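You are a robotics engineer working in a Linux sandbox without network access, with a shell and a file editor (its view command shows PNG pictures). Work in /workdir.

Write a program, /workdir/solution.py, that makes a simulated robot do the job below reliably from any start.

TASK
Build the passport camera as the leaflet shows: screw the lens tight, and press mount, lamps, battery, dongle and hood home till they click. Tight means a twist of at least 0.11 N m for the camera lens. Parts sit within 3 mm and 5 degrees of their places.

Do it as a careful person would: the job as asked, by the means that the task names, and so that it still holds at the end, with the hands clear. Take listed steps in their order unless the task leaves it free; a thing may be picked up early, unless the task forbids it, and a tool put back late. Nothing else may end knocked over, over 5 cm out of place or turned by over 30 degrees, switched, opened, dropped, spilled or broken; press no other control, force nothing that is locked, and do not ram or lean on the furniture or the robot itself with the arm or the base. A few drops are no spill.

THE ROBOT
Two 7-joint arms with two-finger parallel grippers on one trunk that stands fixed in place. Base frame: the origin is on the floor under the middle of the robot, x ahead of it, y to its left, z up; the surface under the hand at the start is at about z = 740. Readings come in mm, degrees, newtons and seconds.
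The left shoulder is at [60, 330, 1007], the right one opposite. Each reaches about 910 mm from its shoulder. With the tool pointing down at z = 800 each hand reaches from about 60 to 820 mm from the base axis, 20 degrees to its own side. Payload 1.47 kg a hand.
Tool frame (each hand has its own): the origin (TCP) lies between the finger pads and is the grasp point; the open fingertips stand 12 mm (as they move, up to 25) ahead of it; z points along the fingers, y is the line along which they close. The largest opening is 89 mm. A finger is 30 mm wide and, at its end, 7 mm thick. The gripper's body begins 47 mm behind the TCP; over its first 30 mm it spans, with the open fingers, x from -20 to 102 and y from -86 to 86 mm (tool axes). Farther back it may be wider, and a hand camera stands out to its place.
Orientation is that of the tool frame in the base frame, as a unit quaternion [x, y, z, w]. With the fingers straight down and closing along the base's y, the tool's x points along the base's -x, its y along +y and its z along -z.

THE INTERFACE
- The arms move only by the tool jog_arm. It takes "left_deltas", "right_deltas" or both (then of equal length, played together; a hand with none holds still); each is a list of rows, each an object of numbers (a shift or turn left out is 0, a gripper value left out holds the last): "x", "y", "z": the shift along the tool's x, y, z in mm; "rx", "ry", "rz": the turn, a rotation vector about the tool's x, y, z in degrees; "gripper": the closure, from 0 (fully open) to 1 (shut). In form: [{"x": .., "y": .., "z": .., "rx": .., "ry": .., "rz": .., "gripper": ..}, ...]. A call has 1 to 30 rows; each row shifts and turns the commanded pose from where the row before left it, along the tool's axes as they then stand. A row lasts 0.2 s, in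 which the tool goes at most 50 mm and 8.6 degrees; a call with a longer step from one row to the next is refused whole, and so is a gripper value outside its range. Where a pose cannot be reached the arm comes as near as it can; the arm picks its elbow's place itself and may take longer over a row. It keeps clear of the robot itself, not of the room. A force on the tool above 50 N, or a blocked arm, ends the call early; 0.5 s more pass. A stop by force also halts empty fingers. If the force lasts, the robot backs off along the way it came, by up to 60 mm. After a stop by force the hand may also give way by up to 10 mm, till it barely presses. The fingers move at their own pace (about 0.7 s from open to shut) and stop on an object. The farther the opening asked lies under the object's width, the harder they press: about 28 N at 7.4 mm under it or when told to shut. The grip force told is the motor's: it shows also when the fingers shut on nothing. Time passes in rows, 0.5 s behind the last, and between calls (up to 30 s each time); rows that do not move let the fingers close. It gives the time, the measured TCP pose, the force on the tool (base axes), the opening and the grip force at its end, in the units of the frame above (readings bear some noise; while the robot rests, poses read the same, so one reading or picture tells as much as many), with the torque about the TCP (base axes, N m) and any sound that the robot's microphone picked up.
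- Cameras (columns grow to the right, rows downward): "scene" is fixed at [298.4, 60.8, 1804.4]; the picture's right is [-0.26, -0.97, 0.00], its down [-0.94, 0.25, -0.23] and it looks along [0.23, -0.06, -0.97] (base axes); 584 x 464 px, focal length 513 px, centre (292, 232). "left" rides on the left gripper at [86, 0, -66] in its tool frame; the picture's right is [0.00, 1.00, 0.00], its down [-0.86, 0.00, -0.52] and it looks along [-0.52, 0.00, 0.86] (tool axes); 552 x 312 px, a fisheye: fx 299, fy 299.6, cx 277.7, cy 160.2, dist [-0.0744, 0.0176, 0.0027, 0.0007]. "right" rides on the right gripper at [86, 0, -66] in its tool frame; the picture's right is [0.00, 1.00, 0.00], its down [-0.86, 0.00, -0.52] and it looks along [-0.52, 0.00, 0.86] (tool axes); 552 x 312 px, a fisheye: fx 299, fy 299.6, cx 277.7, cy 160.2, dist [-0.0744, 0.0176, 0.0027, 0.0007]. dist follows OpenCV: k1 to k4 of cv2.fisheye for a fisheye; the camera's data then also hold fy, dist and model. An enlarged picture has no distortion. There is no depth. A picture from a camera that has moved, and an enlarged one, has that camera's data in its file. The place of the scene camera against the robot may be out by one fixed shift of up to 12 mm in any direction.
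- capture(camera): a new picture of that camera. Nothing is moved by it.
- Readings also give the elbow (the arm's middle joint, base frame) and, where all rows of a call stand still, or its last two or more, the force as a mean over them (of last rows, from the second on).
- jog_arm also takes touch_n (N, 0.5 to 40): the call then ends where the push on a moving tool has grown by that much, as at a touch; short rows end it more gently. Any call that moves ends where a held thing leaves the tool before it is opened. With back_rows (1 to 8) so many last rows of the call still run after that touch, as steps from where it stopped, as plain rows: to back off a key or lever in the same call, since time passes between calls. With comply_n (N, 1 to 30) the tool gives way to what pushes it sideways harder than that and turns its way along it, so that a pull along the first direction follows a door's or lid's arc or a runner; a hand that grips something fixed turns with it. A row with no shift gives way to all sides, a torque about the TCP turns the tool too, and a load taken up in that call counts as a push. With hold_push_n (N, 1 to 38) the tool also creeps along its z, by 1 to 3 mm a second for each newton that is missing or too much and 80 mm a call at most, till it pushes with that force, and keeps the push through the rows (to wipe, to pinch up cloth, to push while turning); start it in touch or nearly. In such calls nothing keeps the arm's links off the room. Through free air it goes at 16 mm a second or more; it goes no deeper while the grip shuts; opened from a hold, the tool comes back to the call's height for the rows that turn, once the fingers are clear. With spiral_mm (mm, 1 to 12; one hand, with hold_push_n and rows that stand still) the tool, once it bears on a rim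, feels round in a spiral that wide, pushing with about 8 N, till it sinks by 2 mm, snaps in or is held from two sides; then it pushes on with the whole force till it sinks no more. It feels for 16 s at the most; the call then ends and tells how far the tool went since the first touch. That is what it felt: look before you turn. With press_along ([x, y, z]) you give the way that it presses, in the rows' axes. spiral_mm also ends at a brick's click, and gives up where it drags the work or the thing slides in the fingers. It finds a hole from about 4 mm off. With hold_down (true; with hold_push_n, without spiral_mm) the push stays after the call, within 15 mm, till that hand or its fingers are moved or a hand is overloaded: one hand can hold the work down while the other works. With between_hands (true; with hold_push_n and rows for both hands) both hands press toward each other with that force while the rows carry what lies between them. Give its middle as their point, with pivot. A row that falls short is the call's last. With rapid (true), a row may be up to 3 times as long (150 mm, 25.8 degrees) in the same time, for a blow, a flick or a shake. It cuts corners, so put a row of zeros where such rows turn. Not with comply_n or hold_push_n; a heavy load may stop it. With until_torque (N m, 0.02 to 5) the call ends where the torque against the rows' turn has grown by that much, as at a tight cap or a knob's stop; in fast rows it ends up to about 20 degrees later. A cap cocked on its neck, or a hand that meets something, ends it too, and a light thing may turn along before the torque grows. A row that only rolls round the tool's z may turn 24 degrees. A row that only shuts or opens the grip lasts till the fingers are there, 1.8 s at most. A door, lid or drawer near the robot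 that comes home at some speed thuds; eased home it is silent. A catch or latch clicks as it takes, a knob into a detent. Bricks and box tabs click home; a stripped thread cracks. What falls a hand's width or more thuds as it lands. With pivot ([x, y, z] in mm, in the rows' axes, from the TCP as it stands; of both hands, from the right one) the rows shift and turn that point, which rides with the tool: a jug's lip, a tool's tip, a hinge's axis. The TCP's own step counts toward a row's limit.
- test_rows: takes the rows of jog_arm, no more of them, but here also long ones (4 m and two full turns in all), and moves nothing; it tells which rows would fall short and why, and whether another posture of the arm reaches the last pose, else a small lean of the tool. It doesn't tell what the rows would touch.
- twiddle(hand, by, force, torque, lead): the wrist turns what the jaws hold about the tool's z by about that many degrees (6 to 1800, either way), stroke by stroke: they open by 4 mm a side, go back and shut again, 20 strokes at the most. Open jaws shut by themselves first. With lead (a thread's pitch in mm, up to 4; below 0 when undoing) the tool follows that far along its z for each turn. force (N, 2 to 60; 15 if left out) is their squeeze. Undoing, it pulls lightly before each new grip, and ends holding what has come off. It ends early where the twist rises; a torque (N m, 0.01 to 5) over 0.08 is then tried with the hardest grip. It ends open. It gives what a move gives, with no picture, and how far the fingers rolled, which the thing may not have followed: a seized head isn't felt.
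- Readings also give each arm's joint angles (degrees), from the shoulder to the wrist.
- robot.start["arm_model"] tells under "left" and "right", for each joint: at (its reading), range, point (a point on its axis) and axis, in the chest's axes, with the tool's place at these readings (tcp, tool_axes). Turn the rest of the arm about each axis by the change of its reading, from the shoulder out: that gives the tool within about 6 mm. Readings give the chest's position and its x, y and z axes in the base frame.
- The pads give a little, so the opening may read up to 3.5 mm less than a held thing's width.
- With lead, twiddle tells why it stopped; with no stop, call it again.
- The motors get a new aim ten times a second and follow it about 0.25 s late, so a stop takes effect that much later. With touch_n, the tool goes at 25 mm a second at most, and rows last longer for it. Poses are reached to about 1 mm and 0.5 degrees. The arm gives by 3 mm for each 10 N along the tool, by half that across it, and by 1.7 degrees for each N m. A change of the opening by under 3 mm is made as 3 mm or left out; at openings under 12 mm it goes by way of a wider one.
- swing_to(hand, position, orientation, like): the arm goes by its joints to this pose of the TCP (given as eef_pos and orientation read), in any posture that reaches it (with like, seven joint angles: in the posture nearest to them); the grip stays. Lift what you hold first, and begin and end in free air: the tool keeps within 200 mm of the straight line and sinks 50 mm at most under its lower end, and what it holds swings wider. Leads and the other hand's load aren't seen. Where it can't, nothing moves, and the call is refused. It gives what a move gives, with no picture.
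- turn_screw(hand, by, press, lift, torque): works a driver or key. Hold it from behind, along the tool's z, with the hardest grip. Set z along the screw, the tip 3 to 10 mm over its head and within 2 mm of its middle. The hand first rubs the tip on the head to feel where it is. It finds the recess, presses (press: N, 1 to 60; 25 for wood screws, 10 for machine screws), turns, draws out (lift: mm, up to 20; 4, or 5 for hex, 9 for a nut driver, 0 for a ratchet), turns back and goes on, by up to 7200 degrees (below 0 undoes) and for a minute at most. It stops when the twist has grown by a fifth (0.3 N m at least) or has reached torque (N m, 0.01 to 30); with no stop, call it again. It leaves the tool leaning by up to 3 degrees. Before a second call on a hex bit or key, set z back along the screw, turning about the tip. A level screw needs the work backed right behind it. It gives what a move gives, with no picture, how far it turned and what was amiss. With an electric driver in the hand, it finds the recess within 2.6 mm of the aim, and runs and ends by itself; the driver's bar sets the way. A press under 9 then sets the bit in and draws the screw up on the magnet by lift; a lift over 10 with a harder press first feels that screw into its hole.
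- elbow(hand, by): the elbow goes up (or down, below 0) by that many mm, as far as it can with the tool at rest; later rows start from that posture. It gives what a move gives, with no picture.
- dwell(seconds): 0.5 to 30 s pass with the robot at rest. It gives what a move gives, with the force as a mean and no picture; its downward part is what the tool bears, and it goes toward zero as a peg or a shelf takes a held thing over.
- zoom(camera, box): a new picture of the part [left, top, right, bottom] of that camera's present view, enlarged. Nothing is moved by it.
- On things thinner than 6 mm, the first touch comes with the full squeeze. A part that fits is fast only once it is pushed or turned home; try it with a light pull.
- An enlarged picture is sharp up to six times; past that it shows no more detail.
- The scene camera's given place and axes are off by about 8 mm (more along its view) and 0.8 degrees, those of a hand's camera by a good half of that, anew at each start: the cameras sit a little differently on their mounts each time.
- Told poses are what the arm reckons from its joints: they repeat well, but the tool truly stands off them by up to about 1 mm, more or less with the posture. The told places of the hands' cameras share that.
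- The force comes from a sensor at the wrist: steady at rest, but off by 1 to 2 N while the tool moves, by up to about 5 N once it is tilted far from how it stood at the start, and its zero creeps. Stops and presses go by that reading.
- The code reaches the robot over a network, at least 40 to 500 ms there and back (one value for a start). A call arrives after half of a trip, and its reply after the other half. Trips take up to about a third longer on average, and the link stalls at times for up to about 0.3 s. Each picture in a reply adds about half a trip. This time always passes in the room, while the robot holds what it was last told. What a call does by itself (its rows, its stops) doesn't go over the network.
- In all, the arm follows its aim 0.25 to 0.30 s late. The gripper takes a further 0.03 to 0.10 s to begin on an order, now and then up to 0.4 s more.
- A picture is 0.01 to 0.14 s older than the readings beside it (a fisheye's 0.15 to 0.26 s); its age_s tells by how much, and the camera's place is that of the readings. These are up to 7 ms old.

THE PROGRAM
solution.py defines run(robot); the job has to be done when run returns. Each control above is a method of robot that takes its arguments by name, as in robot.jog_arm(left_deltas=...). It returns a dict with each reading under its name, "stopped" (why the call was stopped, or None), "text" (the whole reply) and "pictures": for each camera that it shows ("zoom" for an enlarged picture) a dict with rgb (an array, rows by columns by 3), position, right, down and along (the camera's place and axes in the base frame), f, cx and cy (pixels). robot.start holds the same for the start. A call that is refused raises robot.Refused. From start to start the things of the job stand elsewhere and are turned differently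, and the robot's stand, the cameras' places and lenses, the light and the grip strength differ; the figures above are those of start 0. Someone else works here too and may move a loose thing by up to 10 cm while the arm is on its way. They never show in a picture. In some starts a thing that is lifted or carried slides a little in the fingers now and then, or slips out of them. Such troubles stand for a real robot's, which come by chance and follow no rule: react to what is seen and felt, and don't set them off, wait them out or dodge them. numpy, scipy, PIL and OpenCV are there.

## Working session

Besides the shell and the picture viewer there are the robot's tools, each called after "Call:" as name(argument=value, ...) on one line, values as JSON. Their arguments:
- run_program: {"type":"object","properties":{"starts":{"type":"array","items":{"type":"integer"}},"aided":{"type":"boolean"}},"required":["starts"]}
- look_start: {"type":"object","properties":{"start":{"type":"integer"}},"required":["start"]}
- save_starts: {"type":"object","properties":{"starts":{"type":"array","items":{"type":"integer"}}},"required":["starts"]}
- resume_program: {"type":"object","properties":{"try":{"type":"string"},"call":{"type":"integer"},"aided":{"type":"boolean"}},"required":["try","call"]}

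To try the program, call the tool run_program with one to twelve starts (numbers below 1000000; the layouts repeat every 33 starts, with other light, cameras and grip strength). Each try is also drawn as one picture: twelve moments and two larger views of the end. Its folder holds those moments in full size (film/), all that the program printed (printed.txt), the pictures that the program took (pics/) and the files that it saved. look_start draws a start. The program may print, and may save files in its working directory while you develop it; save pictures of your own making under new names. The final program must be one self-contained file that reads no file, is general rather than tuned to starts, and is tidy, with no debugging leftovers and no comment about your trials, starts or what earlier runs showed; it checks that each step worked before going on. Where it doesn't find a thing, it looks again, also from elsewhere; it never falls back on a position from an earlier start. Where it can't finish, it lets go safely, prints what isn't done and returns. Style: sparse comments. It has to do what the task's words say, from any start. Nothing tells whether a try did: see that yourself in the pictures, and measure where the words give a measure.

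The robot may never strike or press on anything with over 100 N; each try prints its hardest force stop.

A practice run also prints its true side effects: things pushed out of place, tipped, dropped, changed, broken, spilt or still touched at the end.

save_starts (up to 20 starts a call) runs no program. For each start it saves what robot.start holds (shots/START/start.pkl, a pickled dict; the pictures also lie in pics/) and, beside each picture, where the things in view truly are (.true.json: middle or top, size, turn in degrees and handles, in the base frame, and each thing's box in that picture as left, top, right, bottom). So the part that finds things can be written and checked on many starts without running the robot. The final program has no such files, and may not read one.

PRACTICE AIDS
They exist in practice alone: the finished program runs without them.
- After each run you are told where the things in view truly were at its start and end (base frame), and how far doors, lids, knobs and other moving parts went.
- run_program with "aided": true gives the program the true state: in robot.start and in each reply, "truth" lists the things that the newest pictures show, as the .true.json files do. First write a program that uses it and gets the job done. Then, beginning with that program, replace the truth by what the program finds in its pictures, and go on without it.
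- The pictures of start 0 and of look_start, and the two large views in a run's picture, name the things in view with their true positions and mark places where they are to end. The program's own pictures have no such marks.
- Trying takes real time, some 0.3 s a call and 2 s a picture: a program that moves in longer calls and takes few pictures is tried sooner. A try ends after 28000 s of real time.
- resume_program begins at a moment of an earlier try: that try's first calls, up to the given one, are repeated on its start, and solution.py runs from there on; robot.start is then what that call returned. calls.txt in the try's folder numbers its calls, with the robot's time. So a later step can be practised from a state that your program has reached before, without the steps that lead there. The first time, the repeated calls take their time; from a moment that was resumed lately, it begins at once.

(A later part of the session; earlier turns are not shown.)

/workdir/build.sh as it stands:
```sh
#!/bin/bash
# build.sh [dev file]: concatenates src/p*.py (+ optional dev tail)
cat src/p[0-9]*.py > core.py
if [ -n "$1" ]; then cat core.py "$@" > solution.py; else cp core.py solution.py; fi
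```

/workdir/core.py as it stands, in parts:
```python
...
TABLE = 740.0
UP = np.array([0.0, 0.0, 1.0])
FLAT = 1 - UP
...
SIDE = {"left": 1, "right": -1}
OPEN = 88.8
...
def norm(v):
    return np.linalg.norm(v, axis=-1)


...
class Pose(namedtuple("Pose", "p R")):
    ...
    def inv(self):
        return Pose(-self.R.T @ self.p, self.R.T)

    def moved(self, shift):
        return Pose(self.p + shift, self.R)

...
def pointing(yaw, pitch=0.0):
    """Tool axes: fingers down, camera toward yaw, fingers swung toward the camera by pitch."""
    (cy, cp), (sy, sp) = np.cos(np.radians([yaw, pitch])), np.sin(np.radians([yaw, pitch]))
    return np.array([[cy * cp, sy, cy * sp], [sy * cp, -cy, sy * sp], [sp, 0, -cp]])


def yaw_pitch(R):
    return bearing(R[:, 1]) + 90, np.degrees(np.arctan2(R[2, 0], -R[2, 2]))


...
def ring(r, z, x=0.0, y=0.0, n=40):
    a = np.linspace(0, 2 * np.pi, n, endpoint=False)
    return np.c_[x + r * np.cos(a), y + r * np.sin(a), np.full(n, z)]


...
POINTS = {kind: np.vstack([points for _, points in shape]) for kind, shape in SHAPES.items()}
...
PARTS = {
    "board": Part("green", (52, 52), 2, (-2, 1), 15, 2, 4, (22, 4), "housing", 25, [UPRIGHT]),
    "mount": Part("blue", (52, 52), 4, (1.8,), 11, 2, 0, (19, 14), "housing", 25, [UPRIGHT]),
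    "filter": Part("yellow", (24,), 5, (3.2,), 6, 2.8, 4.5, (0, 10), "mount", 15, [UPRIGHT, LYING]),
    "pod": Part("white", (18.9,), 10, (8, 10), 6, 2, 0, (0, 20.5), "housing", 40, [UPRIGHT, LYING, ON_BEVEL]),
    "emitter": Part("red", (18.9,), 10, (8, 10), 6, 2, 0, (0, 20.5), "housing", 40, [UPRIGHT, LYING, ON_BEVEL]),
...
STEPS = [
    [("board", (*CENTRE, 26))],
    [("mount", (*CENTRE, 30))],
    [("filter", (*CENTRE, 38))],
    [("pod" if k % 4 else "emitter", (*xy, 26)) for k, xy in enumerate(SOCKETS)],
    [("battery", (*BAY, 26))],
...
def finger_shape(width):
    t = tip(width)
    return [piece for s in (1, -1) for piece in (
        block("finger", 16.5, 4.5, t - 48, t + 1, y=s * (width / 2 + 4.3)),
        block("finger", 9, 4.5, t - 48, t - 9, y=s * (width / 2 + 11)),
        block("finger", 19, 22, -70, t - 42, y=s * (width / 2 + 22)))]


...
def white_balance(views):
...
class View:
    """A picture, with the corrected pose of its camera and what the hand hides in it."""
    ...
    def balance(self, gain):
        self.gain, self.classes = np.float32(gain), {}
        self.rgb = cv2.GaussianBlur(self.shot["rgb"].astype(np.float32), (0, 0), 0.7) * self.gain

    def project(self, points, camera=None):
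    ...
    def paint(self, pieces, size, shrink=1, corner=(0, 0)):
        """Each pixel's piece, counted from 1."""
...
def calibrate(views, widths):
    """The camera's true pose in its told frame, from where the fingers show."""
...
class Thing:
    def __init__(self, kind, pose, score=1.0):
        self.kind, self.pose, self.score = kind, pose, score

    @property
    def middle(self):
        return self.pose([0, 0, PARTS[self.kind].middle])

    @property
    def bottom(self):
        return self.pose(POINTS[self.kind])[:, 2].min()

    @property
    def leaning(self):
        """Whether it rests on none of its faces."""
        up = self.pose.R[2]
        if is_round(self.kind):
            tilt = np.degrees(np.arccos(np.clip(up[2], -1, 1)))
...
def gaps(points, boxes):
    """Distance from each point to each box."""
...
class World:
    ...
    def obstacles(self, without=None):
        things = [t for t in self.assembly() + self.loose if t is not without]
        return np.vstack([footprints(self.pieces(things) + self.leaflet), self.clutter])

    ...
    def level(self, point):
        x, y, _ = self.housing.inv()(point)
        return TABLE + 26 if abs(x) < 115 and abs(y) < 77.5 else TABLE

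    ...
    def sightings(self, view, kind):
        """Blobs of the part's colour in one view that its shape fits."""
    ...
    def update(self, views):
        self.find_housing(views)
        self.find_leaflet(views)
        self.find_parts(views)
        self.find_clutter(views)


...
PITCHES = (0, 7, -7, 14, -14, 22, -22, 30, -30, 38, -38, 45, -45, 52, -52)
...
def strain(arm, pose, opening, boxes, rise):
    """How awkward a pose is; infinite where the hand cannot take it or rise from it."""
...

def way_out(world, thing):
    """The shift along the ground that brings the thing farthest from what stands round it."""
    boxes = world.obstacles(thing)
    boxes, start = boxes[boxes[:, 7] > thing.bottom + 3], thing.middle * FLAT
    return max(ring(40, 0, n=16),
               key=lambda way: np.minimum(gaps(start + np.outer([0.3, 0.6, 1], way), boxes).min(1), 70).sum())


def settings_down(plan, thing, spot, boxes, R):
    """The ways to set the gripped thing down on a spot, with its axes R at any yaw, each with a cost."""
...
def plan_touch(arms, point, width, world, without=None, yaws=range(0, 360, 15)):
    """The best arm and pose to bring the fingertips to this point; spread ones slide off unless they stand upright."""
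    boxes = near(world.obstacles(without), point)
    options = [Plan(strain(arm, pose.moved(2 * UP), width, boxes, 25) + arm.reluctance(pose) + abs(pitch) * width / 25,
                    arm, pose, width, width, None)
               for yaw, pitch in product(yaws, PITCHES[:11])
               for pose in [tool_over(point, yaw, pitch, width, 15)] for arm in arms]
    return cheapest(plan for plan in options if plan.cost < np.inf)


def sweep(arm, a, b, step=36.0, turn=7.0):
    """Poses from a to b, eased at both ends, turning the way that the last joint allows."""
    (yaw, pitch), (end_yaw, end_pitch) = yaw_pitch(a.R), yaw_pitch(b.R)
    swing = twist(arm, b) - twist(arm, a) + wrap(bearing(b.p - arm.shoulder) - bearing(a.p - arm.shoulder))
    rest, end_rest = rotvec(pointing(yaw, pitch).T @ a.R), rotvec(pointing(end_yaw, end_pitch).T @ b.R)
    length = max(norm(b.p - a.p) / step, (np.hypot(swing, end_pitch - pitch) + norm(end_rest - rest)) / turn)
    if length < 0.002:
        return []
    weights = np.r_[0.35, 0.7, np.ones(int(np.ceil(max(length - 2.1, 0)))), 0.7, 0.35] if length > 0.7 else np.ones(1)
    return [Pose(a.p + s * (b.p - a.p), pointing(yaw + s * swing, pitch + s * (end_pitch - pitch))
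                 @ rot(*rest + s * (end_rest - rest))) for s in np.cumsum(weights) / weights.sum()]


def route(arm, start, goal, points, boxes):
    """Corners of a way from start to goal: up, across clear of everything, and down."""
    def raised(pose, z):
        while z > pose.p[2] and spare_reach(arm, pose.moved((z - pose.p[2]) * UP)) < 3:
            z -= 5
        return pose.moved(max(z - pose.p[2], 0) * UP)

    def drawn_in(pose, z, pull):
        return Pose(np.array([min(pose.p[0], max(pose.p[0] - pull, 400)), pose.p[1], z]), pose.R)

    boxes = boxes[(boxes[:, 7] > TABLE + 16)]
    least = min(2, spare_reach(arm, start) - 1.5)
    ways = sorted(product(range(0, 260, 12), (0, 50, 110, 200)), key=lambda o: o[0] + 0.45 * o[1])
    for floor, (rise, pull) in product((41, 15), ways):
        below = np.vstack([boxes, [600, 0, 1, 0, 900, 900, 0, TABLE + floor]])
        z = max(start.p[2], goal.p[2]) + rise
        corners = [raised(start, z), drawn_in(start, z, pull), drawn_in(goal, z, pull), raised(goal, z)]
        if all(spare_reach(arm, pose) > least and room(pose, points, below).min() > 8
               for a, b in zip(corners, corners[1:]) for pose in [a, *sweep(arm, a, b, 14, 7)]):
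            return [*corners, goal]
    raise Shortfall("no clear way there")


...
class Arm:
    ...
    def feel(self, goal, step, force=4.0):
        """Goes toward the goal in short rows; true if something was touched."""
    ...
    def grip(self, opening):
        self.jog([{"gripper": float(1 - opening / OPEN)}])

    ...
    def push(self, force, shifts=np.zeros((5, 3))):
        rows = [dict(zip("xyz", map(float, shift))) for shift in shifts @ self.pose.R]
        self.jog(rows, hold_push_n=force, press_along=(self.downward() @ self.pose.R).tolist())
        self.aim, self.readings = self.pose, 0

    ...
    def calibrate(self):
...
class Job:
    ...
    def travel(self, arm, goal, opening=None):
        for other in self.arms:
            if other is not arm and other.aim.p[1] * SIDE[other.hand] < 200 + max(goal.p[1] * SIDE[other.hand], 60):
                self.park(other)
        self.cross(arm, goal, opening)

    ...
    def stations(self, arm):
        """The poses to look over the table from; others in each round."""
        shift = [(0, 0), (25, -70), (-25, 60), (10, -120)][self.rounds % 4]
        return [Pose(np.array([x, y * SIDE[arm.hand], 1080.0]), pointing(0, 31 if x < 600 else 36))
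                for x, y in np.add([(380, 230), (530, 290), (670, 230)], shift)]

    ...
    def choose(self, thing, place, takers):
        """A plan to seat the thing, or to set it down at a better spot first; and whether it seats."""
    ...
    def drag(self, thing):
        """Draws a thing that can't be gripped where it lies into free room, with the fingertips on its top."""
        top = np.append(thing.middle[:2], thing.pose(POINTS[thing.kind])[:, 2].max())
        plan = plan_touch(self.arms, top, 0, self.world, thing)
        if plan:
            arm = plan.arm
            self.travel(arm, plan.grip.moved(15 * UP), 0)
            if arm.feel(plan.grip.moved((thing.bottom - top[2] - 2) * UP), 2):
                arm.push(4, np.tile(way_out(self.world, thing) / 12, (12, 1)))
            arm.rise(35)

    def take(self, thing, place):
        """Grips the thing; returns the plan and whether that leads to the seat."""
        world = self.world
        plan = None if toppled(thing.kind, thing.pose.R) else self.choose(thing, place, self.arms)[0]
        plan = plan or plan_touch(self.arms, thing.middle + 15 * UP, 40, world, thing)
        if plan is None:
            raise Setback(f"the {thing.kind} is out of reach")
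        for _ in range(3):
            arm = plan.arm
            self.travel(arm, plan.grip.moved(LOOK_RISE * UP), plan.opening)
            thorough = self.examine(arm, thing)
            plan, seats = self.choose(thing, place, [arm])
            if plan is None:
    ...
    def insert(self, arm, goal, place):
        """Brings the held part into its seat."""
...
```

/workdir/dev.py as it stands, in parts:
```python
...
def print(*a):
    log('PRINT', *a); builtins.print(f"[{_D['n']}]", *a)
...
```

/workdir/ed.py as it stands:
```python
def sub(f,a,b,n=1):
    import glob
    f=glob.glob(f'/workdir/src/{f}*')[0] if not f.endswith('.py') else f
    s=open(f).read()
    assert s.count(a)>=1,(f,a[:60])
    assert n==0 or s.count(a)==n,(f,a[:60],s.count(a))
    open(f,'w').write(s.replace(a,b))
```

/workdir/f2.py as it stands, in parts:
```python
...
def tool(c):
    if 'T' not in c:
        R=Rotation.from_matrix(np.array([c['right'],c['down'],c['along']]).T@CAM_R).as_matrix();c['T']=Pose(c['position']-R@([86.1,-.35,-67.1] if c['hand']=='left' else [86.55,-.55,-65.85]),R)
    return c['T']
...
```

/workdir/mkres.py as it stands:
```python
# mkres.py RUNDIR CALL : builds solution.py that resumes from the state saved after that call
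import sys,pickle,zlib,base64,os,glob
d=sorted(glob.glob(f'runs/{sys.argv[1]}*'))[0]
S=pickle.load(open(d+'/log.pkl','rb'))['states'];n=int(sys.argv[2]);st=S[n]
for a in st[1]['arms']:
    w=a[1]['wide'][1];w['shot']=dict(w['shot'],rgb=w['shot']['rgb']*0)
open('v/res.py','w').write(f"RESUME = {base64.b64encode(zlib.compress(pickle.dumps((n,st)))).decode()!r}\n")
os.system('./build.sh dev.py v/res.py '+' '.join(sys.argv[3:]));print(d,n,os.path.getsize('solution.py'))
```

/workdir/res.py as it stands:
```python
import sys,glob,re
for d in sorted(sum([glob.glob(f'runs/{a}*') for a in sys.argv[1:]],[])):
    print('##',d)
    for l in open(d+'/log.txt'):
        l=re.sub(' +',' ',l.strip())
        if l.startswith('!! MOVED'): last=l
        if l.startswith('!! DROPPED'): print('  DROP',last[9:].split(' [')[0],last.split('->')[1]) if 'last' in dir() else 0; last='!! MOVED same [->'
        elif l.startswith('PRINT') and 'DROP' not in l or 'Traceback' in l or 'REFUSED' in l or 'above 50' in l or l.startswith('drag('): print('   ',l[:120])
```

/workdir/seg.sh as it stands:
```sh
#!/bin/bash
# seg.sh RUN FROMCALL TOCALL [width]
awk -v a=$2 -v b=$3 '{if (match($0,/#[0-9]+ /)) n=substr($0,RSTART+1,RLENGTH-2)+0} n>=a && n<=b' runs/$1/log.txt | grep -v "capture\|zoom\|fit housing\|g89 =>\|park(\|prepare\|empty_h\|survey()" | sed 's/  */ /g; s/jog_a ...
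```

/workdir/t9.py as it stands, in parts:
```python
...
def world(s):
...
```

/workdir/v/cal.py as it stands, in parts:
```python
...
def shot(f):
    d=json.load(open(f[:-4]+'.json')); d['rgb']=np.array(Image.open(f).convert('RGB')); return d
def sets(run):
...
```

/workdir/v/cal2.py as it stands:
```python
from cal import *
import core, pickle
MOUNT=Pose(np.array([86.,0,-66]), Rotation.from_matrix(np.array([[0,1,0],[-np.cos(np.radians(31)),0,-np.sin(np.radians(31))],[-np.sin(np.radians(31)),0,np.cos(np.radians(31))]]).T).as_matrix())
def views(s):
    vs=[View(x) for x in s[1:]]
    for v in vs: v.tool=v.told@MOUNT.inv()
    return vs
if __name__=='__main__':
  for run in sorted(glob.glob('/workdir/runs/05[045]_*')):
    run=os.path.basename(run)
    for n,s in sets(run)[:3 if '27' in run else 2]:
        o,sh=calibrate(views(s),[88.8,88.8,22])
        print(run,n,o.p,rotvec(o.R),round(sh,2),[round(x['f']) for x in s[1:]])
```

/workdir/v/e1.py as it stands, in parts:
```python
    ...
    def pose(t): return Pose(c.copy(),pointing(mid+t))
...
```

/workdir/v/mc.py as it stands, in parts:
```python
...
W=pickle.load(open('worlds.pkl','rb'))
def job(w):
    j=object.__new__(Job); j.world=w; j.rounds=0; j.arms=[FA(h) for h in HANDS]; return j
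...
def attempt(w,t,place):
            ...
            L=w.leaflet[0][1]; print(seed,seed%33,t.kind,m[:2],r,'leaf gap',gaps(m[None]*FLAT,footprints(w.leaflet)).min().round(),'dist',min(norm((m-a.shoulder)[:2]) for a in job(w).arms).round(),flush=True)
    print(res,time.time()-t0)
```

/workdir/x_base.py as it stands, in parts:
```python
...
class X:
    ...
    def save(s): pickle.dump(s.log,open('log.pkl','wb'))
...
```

```bash
cd /workdir; cat > /tmp/e.py <<'E'
import sys; sys.path.insert(0,'/workdir')
from ed import sub
sub('p5','''def way_out(world, thing):
    """The shift along the ground that brings the thing farthest from what stands round it."""
    boxes = world.obstacles(thing)
    boxes, start = boxes[boxes[:, 7] > thing.bottom + 3], thing.middle * FLAT
    return max(ring(40, 0, n=16),
               key=lambda way: np.minimum(gaps(start + np.outer([0.3, 0.6, 1], way), boxes).min(1), 70).sum())


''','')
sub('p5','''product(yaws, PITCHES[:11])''','''product(yaws, PITCHES)''')
sub('p5','''def sweep(arm, a, b''','''def plan_look(arms, thing, world):
    """An arm and pose over or before a thing that no grip is known for, or None."""
    plans = (plan_touch(arms, thing.middle + offset, 40, world, thing)
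             for offset in ((0, 0, 15), (0, 0, 55), (-50, 0, 55)))
    return next(filter(None, plans), None)


def plan_drag(arms, thing, world):
    """How to draw the thing by its top, away from what stands round it and well within reach; or None."""
    plan = plan_touch(arms, np.append(thing.middle[:2], thing.top), 0, world, thing)
    boxes, start = world.obstacles(thing), thing.middle * FLAT

    def excess(point):
        return max(norm(point - plan.arm.shoulder * FLAT) - 650, 0)

    def cost(way):
        steps = np.outer([0.3, 0.6, 1], way)
        crowding = np.exp(-gaps(start + steps, boxes[boxes[:, 7] > thing.bottom + 3]).min(1) / 25).sum()
        blocked = sum(strain(plan.arm, plan.grip.moved(step + 2 * UP), 0, boxes, 25) == np.inf for step in steps)
        return 100 * crowding + excess(start + way) + 300 * blocked

    return plan and plan._replace(goal=thing.pose.moved(min(ring(np.clip(excess(start), 40, 90), 0, n=16), key=cost)))


def sweep(arm, a, b''')
sub('p5','''    for floor, (rise, pull) in product((41, 15), ways):''','''    for floor, level, (rise, pull) in product((41, 15), (max, min), ways):''')
sub('p5','''        z = max(start.p[2], goal.p[2]) + rise''','''        z = level(start.p[2], goal.p[2]) + rise''')
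sub('p4','''    @property
    def leaning(self):''','''    @property
    def top(self):
        return self.pose(POINTS[self.kind])[:, 2].max()

    @property
    def leaning(self):''')
sub('p7','''        top = np.append(thing.middle[:2], thing.pose(POINTS[thing.kind])[:, 2].max())
        plan = plan_touch(self.arms, top, 0, self.world, thing)
        if plan:
            arm = plan.arm
            self.travel(arm, plan.grip.moved(15 * UP), 0)
            if arm.feel(plan.grip.moved((thing.bottom - top[2] - 2) * UP), 2):
                arm.push(4, np.tile(way_out(self.world, thing) / 12, (12, 1)))''','''        plan = plan_drag(self.arms, thing, self.world)
        if plan:
            arm = plan.arm
            self.travel(arm, plan.grip.moved(15 * UP), 0)
            if arm.feel(plan.grip.moved((thing.bottom - thing.top - 2) * UP), 2):
                arm.push(4, np.tile((plan.goal.p - thing.pose.p) / 20, (20, 1)))''')
sub('p7','''plan = plan or plan_touch(self.arms, thing.middle + 15 * UP, 40, world, thing)''','''plan = plan or plan_look(self.arms, thing, world)''')
sub('p7','''        """The poses to look over the table from; others in each round."""
        shift = [(0, 0), (25, -70), (-25, 60), (10, -120)][self.rounds % 4]
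        return [Pose(np.array([x, y * SIDE[arm.hand], 1080.0]), pointing(0, 31 if x < 600 else 36))
                for x, y in np.add([(380, 230), (530, 290), (670, 230)], shift)]''','''        """The poses to look over the table from; others in later rounds, with one that sees round the leaflet."""
        shift = [(0, 0), (25, -70), (-25, 60), (10, -120)][self.rounds % 4]
        spots = [*np.add([(380, 230), (530, 290), (670, 230)], shift)] + [(690, 470)] * bool(self.rounds)
        return [Pose(np.array([x, y * SIDE[arm.hand], 1080.0]), pointing(0, 31 if x < 600 else 36)) for x, y in spots]''')
E
python /tmp/e.py; ./build.sh; cd v
sed -i "s/    print(res,time.time()-t0)/    print(res,time.time()-t0,flush=True)/" mc.py
python mc.py 0 400 > mc_a.txt 2>&1 &  timeout 540 python mc.py 400 800 > mc_b.txt; wait; cat mc_a.txt mc_b.txt
```

```text
99 0 filter [836. 148.] T leaf gap 17.0 dist 797.0
179 14 pod [ 957. -173.] T leaf gap 133.0 dist 911.0
249 18 hood [1017.  432.] L leaf gap 76.0 dist 962.0
Counter({'S': 356, 'V': 30, 'T': 2, 'L': 1}) 133.6935122013092
509 14 pod [ 936. -162.] T leaf gap 116.0 dist 892.0
663 3 pod [935. -26.] T leaf gap 48.0 dist 926.0
698 5 battery [ 949. -334.] T leaf gap 74.0 dist 889.0
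Counter({'S': 334, 'V': 25, 'T': 3, 'dS': 3, 'dV': 2}) 111.46345615386963
```

```bash
cd /workdir/v; cat > mc2.py <<'E'
from mc import *
for n,kind,xy in [(27,'pod',(864,-343)),(27,'pod',(864,-338)),(27,'pod',(864,-333)),(27,'pod',(830,-340)),(27,'pod',(890,-345)),(32,'dongle',None)]:
    w=deepcopy(W[n]); t=max((u for u in w.loose if u.kind==kind),key=lambda u:u.middle[0])
    si=[i for i,st in enumerate(STEPS) if any(k==kind for k,_ in st)][0]
    w.seated=[s for st in STEPS[:si] for s in st]; done={k for k,_ in w.seated}|{'pod','emitter'}
    w.loose=[u for u in w.loose if u.kind not in done or u is t]
    if xy: t.pose=t.pose.moved((np.array([*xy,0])-t.middle)*FLAT)
    place=[p for k,p in STEPS[si] if k==kind][0]
    j=job(w); p,s=j.choose(t,place,j.arms)
    print(n,kind,xy,p and (round(p.cost,1),p.arm.hand,np.round(yaw_pitch(p.grip.R)),p.opening),s,attempt(w,t,place),t.middle.round())
E
python mc2.py; cd ..; python mkres.py 057_start32 351
```

```text
27 pod (864, -343) None False dS [ 800. -407.  750.]
27 pod (864, -338) None False T [ 864. -338.  750.]
27 pod (864, -333) None False T [ 864. -333.  750.]
27 pod (830, -340) None False T [ 830. -340.  750.]
27 pod (890, -345) None False L [ 890. -345.  750.]
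32 dongle None None False dV [ 790. -343.  746.]
runs/057_start32 351 107125
```

Call:
resume_program(try="057_start32", call=351, aided=true)

```text
start 32: the program ran to its end; ended at 1185 s after 179 calls; force stops 0; side effects: none; picture: runs/058_start32/film.png
truly, at the start (base frame, mm): camera housing middle [653.0, 35.0, 760.0], turned -83.0 degrees; sensor board middle [617.0, 215.0, 756.0], turned -66.0 degrees; lens filter middle [723.0, 252.0, 745.0], turned -12.0 degrees; lens mount middle [597.0, 317.0, 755.0], turned -147.0 degrees; camera lens middle [603.0, 453.0, 762.0], turned 172.0 degrees; lens hood middle [680.0, 417.0, 752.0], turned 134.0 degrees; iris emitter middle [502.0, -146.0, 750.0], turned -38.0 degrees; flash pod middle [759.0, -276.0, 750.0], turned 23.0 degrees; flash pod middle [718.0, -129.0, 750.0], turned 13.0 degrees; flash pod middle [747.0, -394.0, 750.0], turned -124.0 degrees; iris emitter middle [594.0, -454.0, 750.0], turned 150.0 degrees; flash pod middle [581.0, -159.0, 750.0], turned 157.0 degrees; flash pod middle [540.0, -296.0, 750.0], turned -140.0 degrees; flash pod middle [768.0, -318.0, 750.0], turned 100.0 degrees; camera battery middle [473.0, 11.0, 751.0], turned 119.0 degrees; signing dongle middle [879.0, -319.0, 746.0], turned -143.0 degrees
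truly, at the end (base frame, mm): camera housing middle [653.0, 35.0, 760.0], turned -83.0 degrees; sensor board middle [649.0, 65.0, 772.0], turned -83.0 degrees; lens filter middle [649.0, 65.0, 783.0], turned 3.0 degrees; lens mount middle [649.0, 65.0, 777.0], turned 97.0 degrees; camera lens middle [649.0, 65.0, 801.0], turned 144.0 degrees; lens hood middle [649.0, 65.0, 827.0], turned 104.0 degrees; iris emitter middle [642.0, 125.0, 777.0], turned -23.0 degrees; flash pod middle [696.0, 28.0, 777.0], turned 38.0 degrees; flash pod middle [612.0, 18.0, 777.0], turned 28.0 degrees; flash pod middle [686.0, 112.0, 777.0], turned -79.0 degrees; iris emitter middle [656.0, 5.0, 777.0], turned -165.0 degrees; flash pod middle [602.0, 102.0, 777.0], turned 171.0 degrees; flash pod middle [590.0, 58.0, 777.0], turned -112.0 degrees; flash pod middle [709.0, 72.0, 777.0], turned 145.0 degrees; camera battery middle [693.0, -49.0, 777.0], turned 97.0 degrees; signing dongle middle [618.0, -57.0, 788.0], turned 96.0 degrees
[358] Looking again: there was no room to take the dongle
[530] The camera is built.
calls 530 time 1184.7
```

```bash
cd /workdir; ./seg.sh 058_start32 351 430 200 | head -70
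```

```text
 #352 738s R 2r => <703.0,-46.1,850.8 y15 p7> w0.0 F[-0.5, 0.4, -0.3] 
 #353 743s R 21r g40 => <875.5,-310.3,839.1 y-0 p30> w39.9 F[-0.2, 0.5, -0.3] 
 examine( R dongle<891.2,-337.2,746.0 yaw-150.0 z0.000>)
 -> False dongle<893.6,-336.5,746.0 yaw-142.3 z0.000>TRUE [879.0, -319.0, 746.0] yaw-143.0 tilt90 z[740.0, 752.0] cpu1.6
 choose -> (None False) 
 choose -> (None False) 
 drag( dongle<893.6,-336.5,746.0 yaw-142.3 z0.000>)
 #355 748s R 9r g0 => <870.0,-311.5,795.6 y-0 p38> w0.0 F[-0.4, 0.5, 0.0] 
 #356 751s R 16r T=4.00 => <870.9,-311.4,780.1 y-0 p38> w0.0 F[-0.1, 0.7, 0.4] 12 : TOUCH
 !! MOVED signing dongle [880.0, -319.0, 746.0] yaw-143.0 -> [796.0, -352.0, 746.0] yaw-142.0 tilt90
 #357 756s R 20r P=4 => <786.0,-343.8,779.8 y0 p38> w0.0 F[0.5, 0.9, 3.1] 
 #358 757s R 5r => <786.1,-345.4,812.2 y0 p38> w0.0 F[-0.2, 0.2, -0.2] 
 SETBACK in take: there was no room to take the dongle
 PRINT Looking again: there was no room to take the dongle
 #359 759s R 5r => <785.2,-345.6,837.0 y0 p38> w0.0 F[-0.3, 0.4, -0.4] 
 #369 776s R 10r => <785.5,-344.9,1080.3 y0 p38> w0.0 F[-0.3, 0.4, -0.1] 
 -> None housing <655.2,33.8,740.0 yaw-82.9 z1.000> loose hoo(683,417):1.11 don(791,-343):1.02 len(606,454):0.94 clutter 146 cpu4.1
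 ==== INSTALL dongle [ 88. -45. 26.] after call 378
 take( dongle<806.6,-370.3,746.0 yaw-150.0 z0.000> (88.00 -45.00 26))
 choose -> (Plan(13.6 r <790.2,-342.0,770.5 y120 p-22> w18.6 o33 -> <412.3,-256.0,746.0 yaw120.0 z0.000>) False) 
 #379 802s R 30r g33 => <762.4,-341.1,1017.5 y120 p-22> w32.7 F[-0.3, 0.6, 0.1] 
 #380 805s R 10r => <790.5,-341.7,821.4 y120 p-22> w32.7 F[-0.1, 0.3, -0.1] 
 examine( R dongle<806.6,-370.3,746.0 yaw-150.0 z0.000>)
 -> False dongle<807.5,-368.4,745.9 yaw-142.4 z0.000>TRUE [795.0, -351.0, 746.0] yaw-142.0 tilt90 z[740.0, 752.0] cpu2.7
 choose -> (Plan(12.6 r <787.8,-342.8,769.5 y128 p-14> w18.6 o33 -> <532.3,-256.0,746.0 yaw120.0 z0.000>) False) 
 #382 810s R 6r g33 => <788.6,-341.7,820.5 y127 p-14> w32.7 F[-0.2, 0.3, 0.3] 
 #383 814s R 14r T=5 => <788.4,-342.6,770.9 y127 p-14> w32.7 F[-0.6, 0.5, -0.1] 
 #384 816s R 1r g11 => <788.5,-342.6,770.9 y127 p-14> w18.6 F[-0.4, 0.5, 1.3] 
 -> (Plan(12.6 r <787.8,-342.8,769.5 y128 p-14> w18.6 o33 -> <532.3,-256.0,746.0 yaw120.0 z0.000>) False) cpu3.9
 set_down( R <532.3,-256.0,746.0 yaw120.0 z0.000>)
 #385 821s R 22r => <559.7,-239.5,801.3 y30 p-14> w18.6 F[-0.4, 0.5, 0.1] 
 #386 823s R 7r T=5 => <560.5,-239.8,781.8 y30 p-14> w18.6 F[-0.4, 0.2, -0.1] 
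 #387 826s R 10r T=4.00 => <560.7,-239.6,771.2 y30 p-14> w18.6 F[-0.2, 0.4, 0.3] 10 : TOUCH
 #388 828s R 1r g33 => <560.6,-239.6,771.2 y30 p-14> w33.1 F[-0.1, 0.4, 0.0] 
 #389 829s R 5r => <560.4,-239.8,806.0 y30 p-14> w33.1 F[-0.2, 0.5, 0.0] 
 take( dongle<532.3,-256.0,746.0 yaw120.0 z0.000> (88.00 -45.00 26))
 choose -> (Plan(5.6 r <563.2,-238.2,770.6 y30 p-38> w18.6 o33 -> <621.4,-59.0,766.0 yaw97.1 z1.000>) True) 
 #390 830s R 2r => <560.1,-239.7,820.7 y30 p-14> w33.1 F[-0.4, 0.4, -0.2] 
 #391 833s R 8r g33 => <563.1,-238.1,820.9 y30 p-38> w33.1 F[-0.4, 0.4, -0.1] 
 examine( R dongle<532.3,-256.0,746.0 yaw120.0 z0.000>)
 #393 840s R 18r => <561.2,-243.8,820.8 y-70 p-38> w33.1 F[-0.1, 0.3, 0.1] 
 #395 847s R 26r => <560.5,-235.8,821.1 y85 p-38> w33.1 F[-0.2, 0.3, 0.0] 
 -> True dongle<533.1,-258.8,745.8 yaw124.5 z-0.000>TRUE [551.0, -245.0, 746.0] yaw120.0 tilt90 z[740.0, 752.0] cpu11.4
 choose -> (Plan(5.9 r <562.5,-238.5,770.4 y35 p-38> w18.6 o33 -> <621.4,-59.0,766.0 yaw97.1 z1.000>) True) 
 #397 858s R 12r g33 => <563.1,-239.0,820.7 y34 p-38> w33.1 F[-0.2, 0.2, 0.0] 
 #398 862s R 14r T=5 => <563.6,-238.5,770.2 y34 p-38> w33.1 F[-0.3, 0.4, 0.1] 
 #399 863s R 1r g11 => <563.6,-238.6,770.4 y35 p-38> w19.4 F[-0.3, 0.4, 0.3] 
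 -> (Plan(5.9 r <562.5,-238.5,770.4 y35 p-38> w18.6 o33 -> <621.4,-59.0,766.0 yaw97.1 z1.000>) True) cpu11.4
 insert( R <621.4,-59.0,766.0 yaw97.1 z1.000> (88.00 -45.00 26))
 #400 868s R 22r => <597.9,-61.5,828.7 y7 p52> w19.4 F[-0.3, 0.4, 0.0] 
 sight( R (88.00 -45.00 26))
 fit dongle moved [0.4 0. 0.6] turn [-0. 0. -0.] share 0.58
 fit dongle moved [0.2 0.1 1.1] turn [-0. -0. -0.] share 0.58
 fit dongle moved [0.2 0.1 1.5] turn [ 0. -0. -0.1] share 0.58
 -> <619.0,-57.9,765.5 yaw97.0 z1.000> hold <-13.1,0.0,41.8 y-90 p0> at <622.7,-58.3,792.7 yaw97.3 z1.000> TRUE [623.0, -59.0, 814.0] yaw97.0 tilt2 z[792.0, 836.0] housing <652.9,34.9,740.0 yaw-83.0 z
 #402 870s R 2r => <594.6,-60.8,817.1 y7 p52> w19.4 F[-0.2, 0.4, 0.0] 
 #403 872s R 14r T=4.00 => <594.7,-60.3,810.6 y7 p52> w19.4 F[-0.5, 1.0, 0.3] 7 : TOUCH
 #404 874s R 5r P=5 => <594.6,-60.3,810.2 y7 p52> w19.4 F[-2.6, -0.2, 5.0] 
 #405 876s R 5r P=4 => <594.5,-60.5,810.1 y7 p52> w19.4 F[-1.1, 0.5, 4.3] 
 #406 882s R 30r P=4 => <594.3,-60.4,809.6 y7 p52> w19.4 F[0.3, 1.2, 4.1] 
 #407 884s R 5r P=8 => <594.3,-60.4,809.4 y7 p53> w19.4 F[-2.6, -0.2, 7.7] 
 #408 886s R 5r P=14 => <594.0,-60.8,807.6 y7 p53> w19.4 F[-3.9, -0.1, 14.4] 
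 #409 888s R 5r P=20 => <593.9,-60.9,806.4 y7 p54> w19.4 F[-3.6, -0.7, 19.3] 
 #410 889s R 5r P=2 => <594.4,-60.8,807.1 y7 p52> w19.4 F[3.4, 1.5, 0.7] 
 #411 891s R 1r g26 => <594.4,-60.8,807.0 y7 p52> w25.8 F[-0.4, 0.3, 0.3] 
 #412 893s R 6r => <592.7,-60.7,852.1 y7 p52> w25.8 F[-0.2, 0.2, 0.2] 
 press( dongle (88.00 -45.00 26))
 #413 896s R 12r g0 => <619.0,-58.2,860.2 y15 p0> w0.0 F[-0.2, 0.3, -0.1] 
 #415 898s R 2r => <619.8,-57.6,848.9 y15 p-0> w0.0 F[-0.3, 0.3, 0.0] 
 #416 901s R 14r T=4.00 => <620.1,-58.0,838.5 y15 p-0> w0.0 F[0.0, 0.1, 0.8] 11 : TOUCH
```

```bash
cd /workdir; ls runs/058_start32/pics | grep -v json | grep -v zoom | head -14; python - <<'E'
from PIL import Image
import glob,os
fs=sorted([f for f in glob.glob('/workdir/runs/058_start32/pics/*.png') if 'zoom' not in f],key=lambda f:int(os.path.basename(f).split('_')[0]))[-8:]
im=Image.new('RGB',(552*2,312*4))
for i,f in enumerate(fs): im.paste(Image.open(f),(552*(i//4),312*(i%4)))
im.save('/workdir/v/st8.png')
E
```

```text
410_left.png
412_left.png
414_left.png
416_left.png
421_right.png
423_right.png
425_right.png
427_right.png
```

View /workdir/v/st8.png

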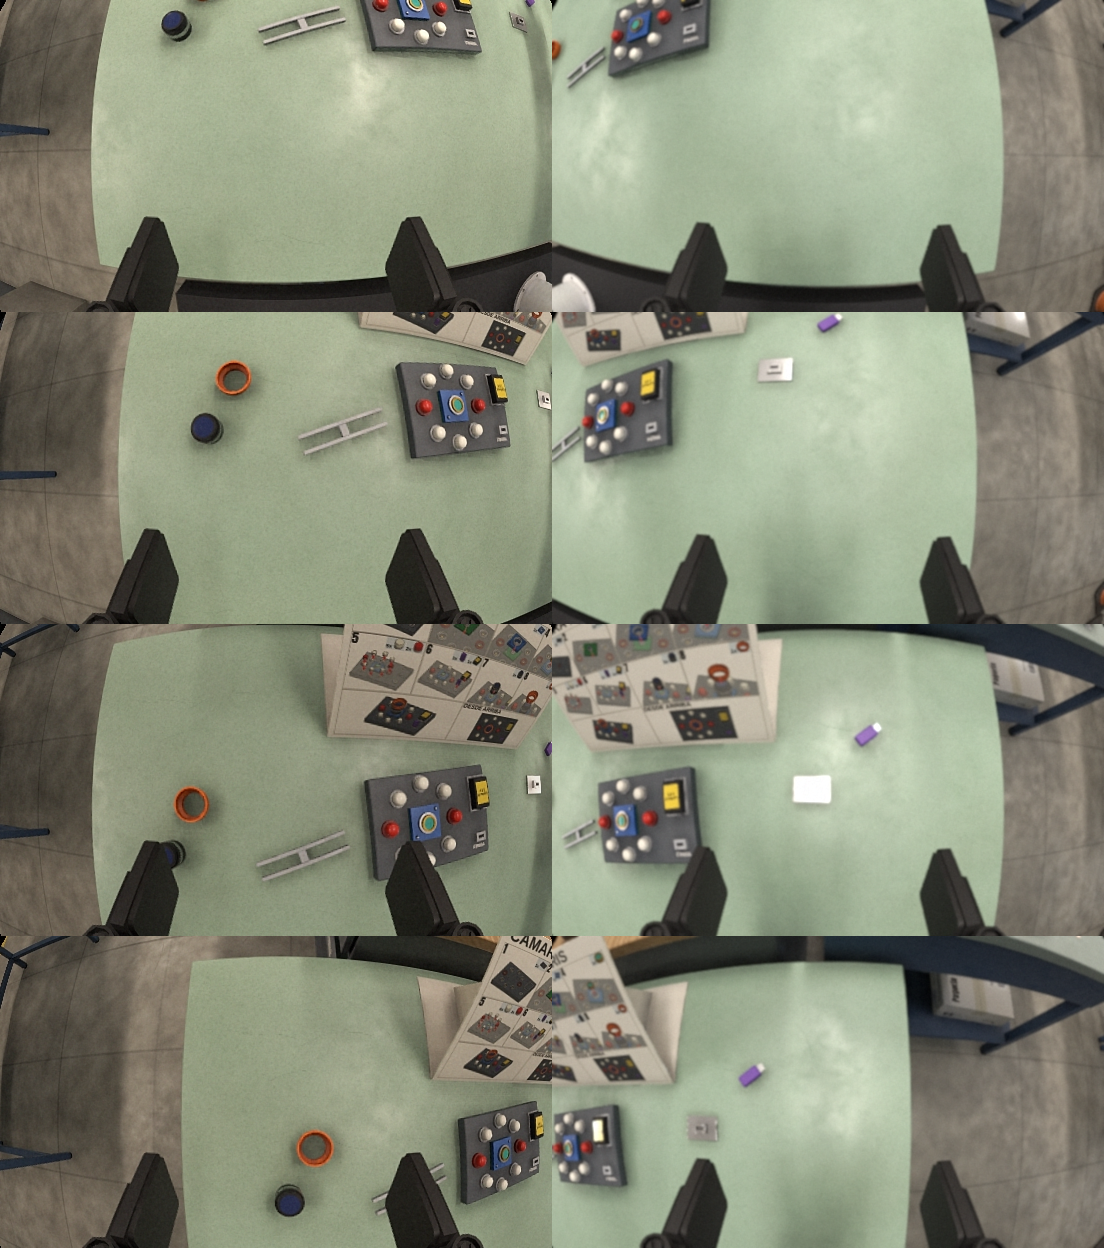

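```bash
cd /workdir/v; cat > s8.py <<'E'
from rs import *
S=sets('057_start32'); off={('left' if 'left' in n else 'right'):calibrate(views(s),[88.8,88.8,22])[0] for n,s in S[:2]}
fs=sorted([f for f in glob.glob('/workdir/runs/058_start32/pics/*.png') if 'zoom' not in f],key=lambda f:int(os.path.basename(f).split('_')[0]))[-8:]
vs=[]
for h,g in (('left',fs[:4]),('right',fs[4:])):
    own=[]
    for f in g:
        v=View(shot(f),off[h]); v.tool=v.told@MOUNT.inv(); v.front=[(l,v.tool(p)) for l,p in finger_shape(OPEN)]; v.name=os.path.basename(f); own.append(v)
    g=white_balance(own[:3])
    for v in own: v.balance(g)
    vs+=own
w=World(); w.seated=[s for st in STEPS[:5] for s in st]; w.update(vs)
for k in PARTS:
    print(k,[(v.name[:5],t.middle[:2].round().astype(int).tolist(),round(float(t.score),2)) for v in vs for t in w.sightings(v,k) if t.score>-0.15][:12])
ims=[]
for v in (vs[3],vs[7]):
    im=v.shot['rgb'].copy(); m=v.paint(w.leaflet,tuple(v.size))>0
    c,_=cv2.findContours(np.uint8(m),cv2.RETR_EXTERNAL,cv2.CHAIN_APPROX_NONE); cv2.drawContours(im,c,-1,(255,0,255),1)
    for u in v.project(np.c_[w.clutter[:,:2],np.full(len(w.clutter),TABLE)]): cv2.circle(im,tuple(int(a) for a in u),1,(255,0,0),-1)
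    ims.append(im)
Image.fromarray(np.hstack(ims)).save('s27.png')
E
python s8.py
```

```text
board []
mount []
filter []
pod [('410_l', [717, -249], 0.04), ('414_l', [728, 132], -0.11), ('416_l', [595, 299], -0.08), ('423_r', [697, -284], -0.02), ('423_r', [699, -247], -0.01), ('425_r', [696, -282], -0.02), ('427_r', [801, -359], 0.12), ('427_r', [720, -249], 0.0), ('427_r', [728, -605], -0.08), ('427_r', [652, -607], -0.11)]
emitter [('412_l', [696, 425], -0.07), ('414_l', [692, 428], -0.04)]
battery [('410_l', [600, 450], 0.36), ('412_l', [604, 453], 0.66), ('414_l', [607, 445], 0.31), ('416_l', [606, 453], 0.67)]
dongle [('423_r', [788, -343], 0.62), ('425_r', [790, -342], 0.67), ('427_r', [791, -343], 0.67)]
lens [('410_l', [607, 454], 0.42), ('412_l', [604, 454], 0.58), ('414_l', [603, 455], 0.23), ('416_l', [605, 454], 0.64)]
hood [('412_l', [682, 417], 0.73), ('414_l', [681, 416], 0.73), ('416_l', [682, 416], 0.74)]
```

View /workdir/v/s27.png

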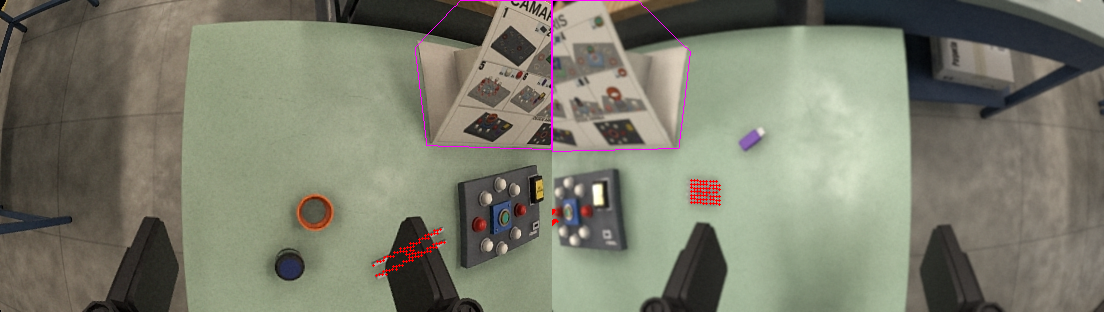

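```bash
cd /workdir; ./build.sh; awk 'length>120' solution.py; python -m pyflakes solution.py 2>&1 | head; grep -n "truth\|open(\|pickle" solution.py; cp solution.py v/solution_059.py; ls runs | sed 's/.*start//' | sort -n | uniq | tr '\n' ' '
```

```text
python3.13: No module named pyflakes
0 1 2 3 4 5 6 7 8 9 10 11 12 13 14 15 16 17 18 19 20 21 22 23 24 25 26 27 28 29 30 31 32 
```

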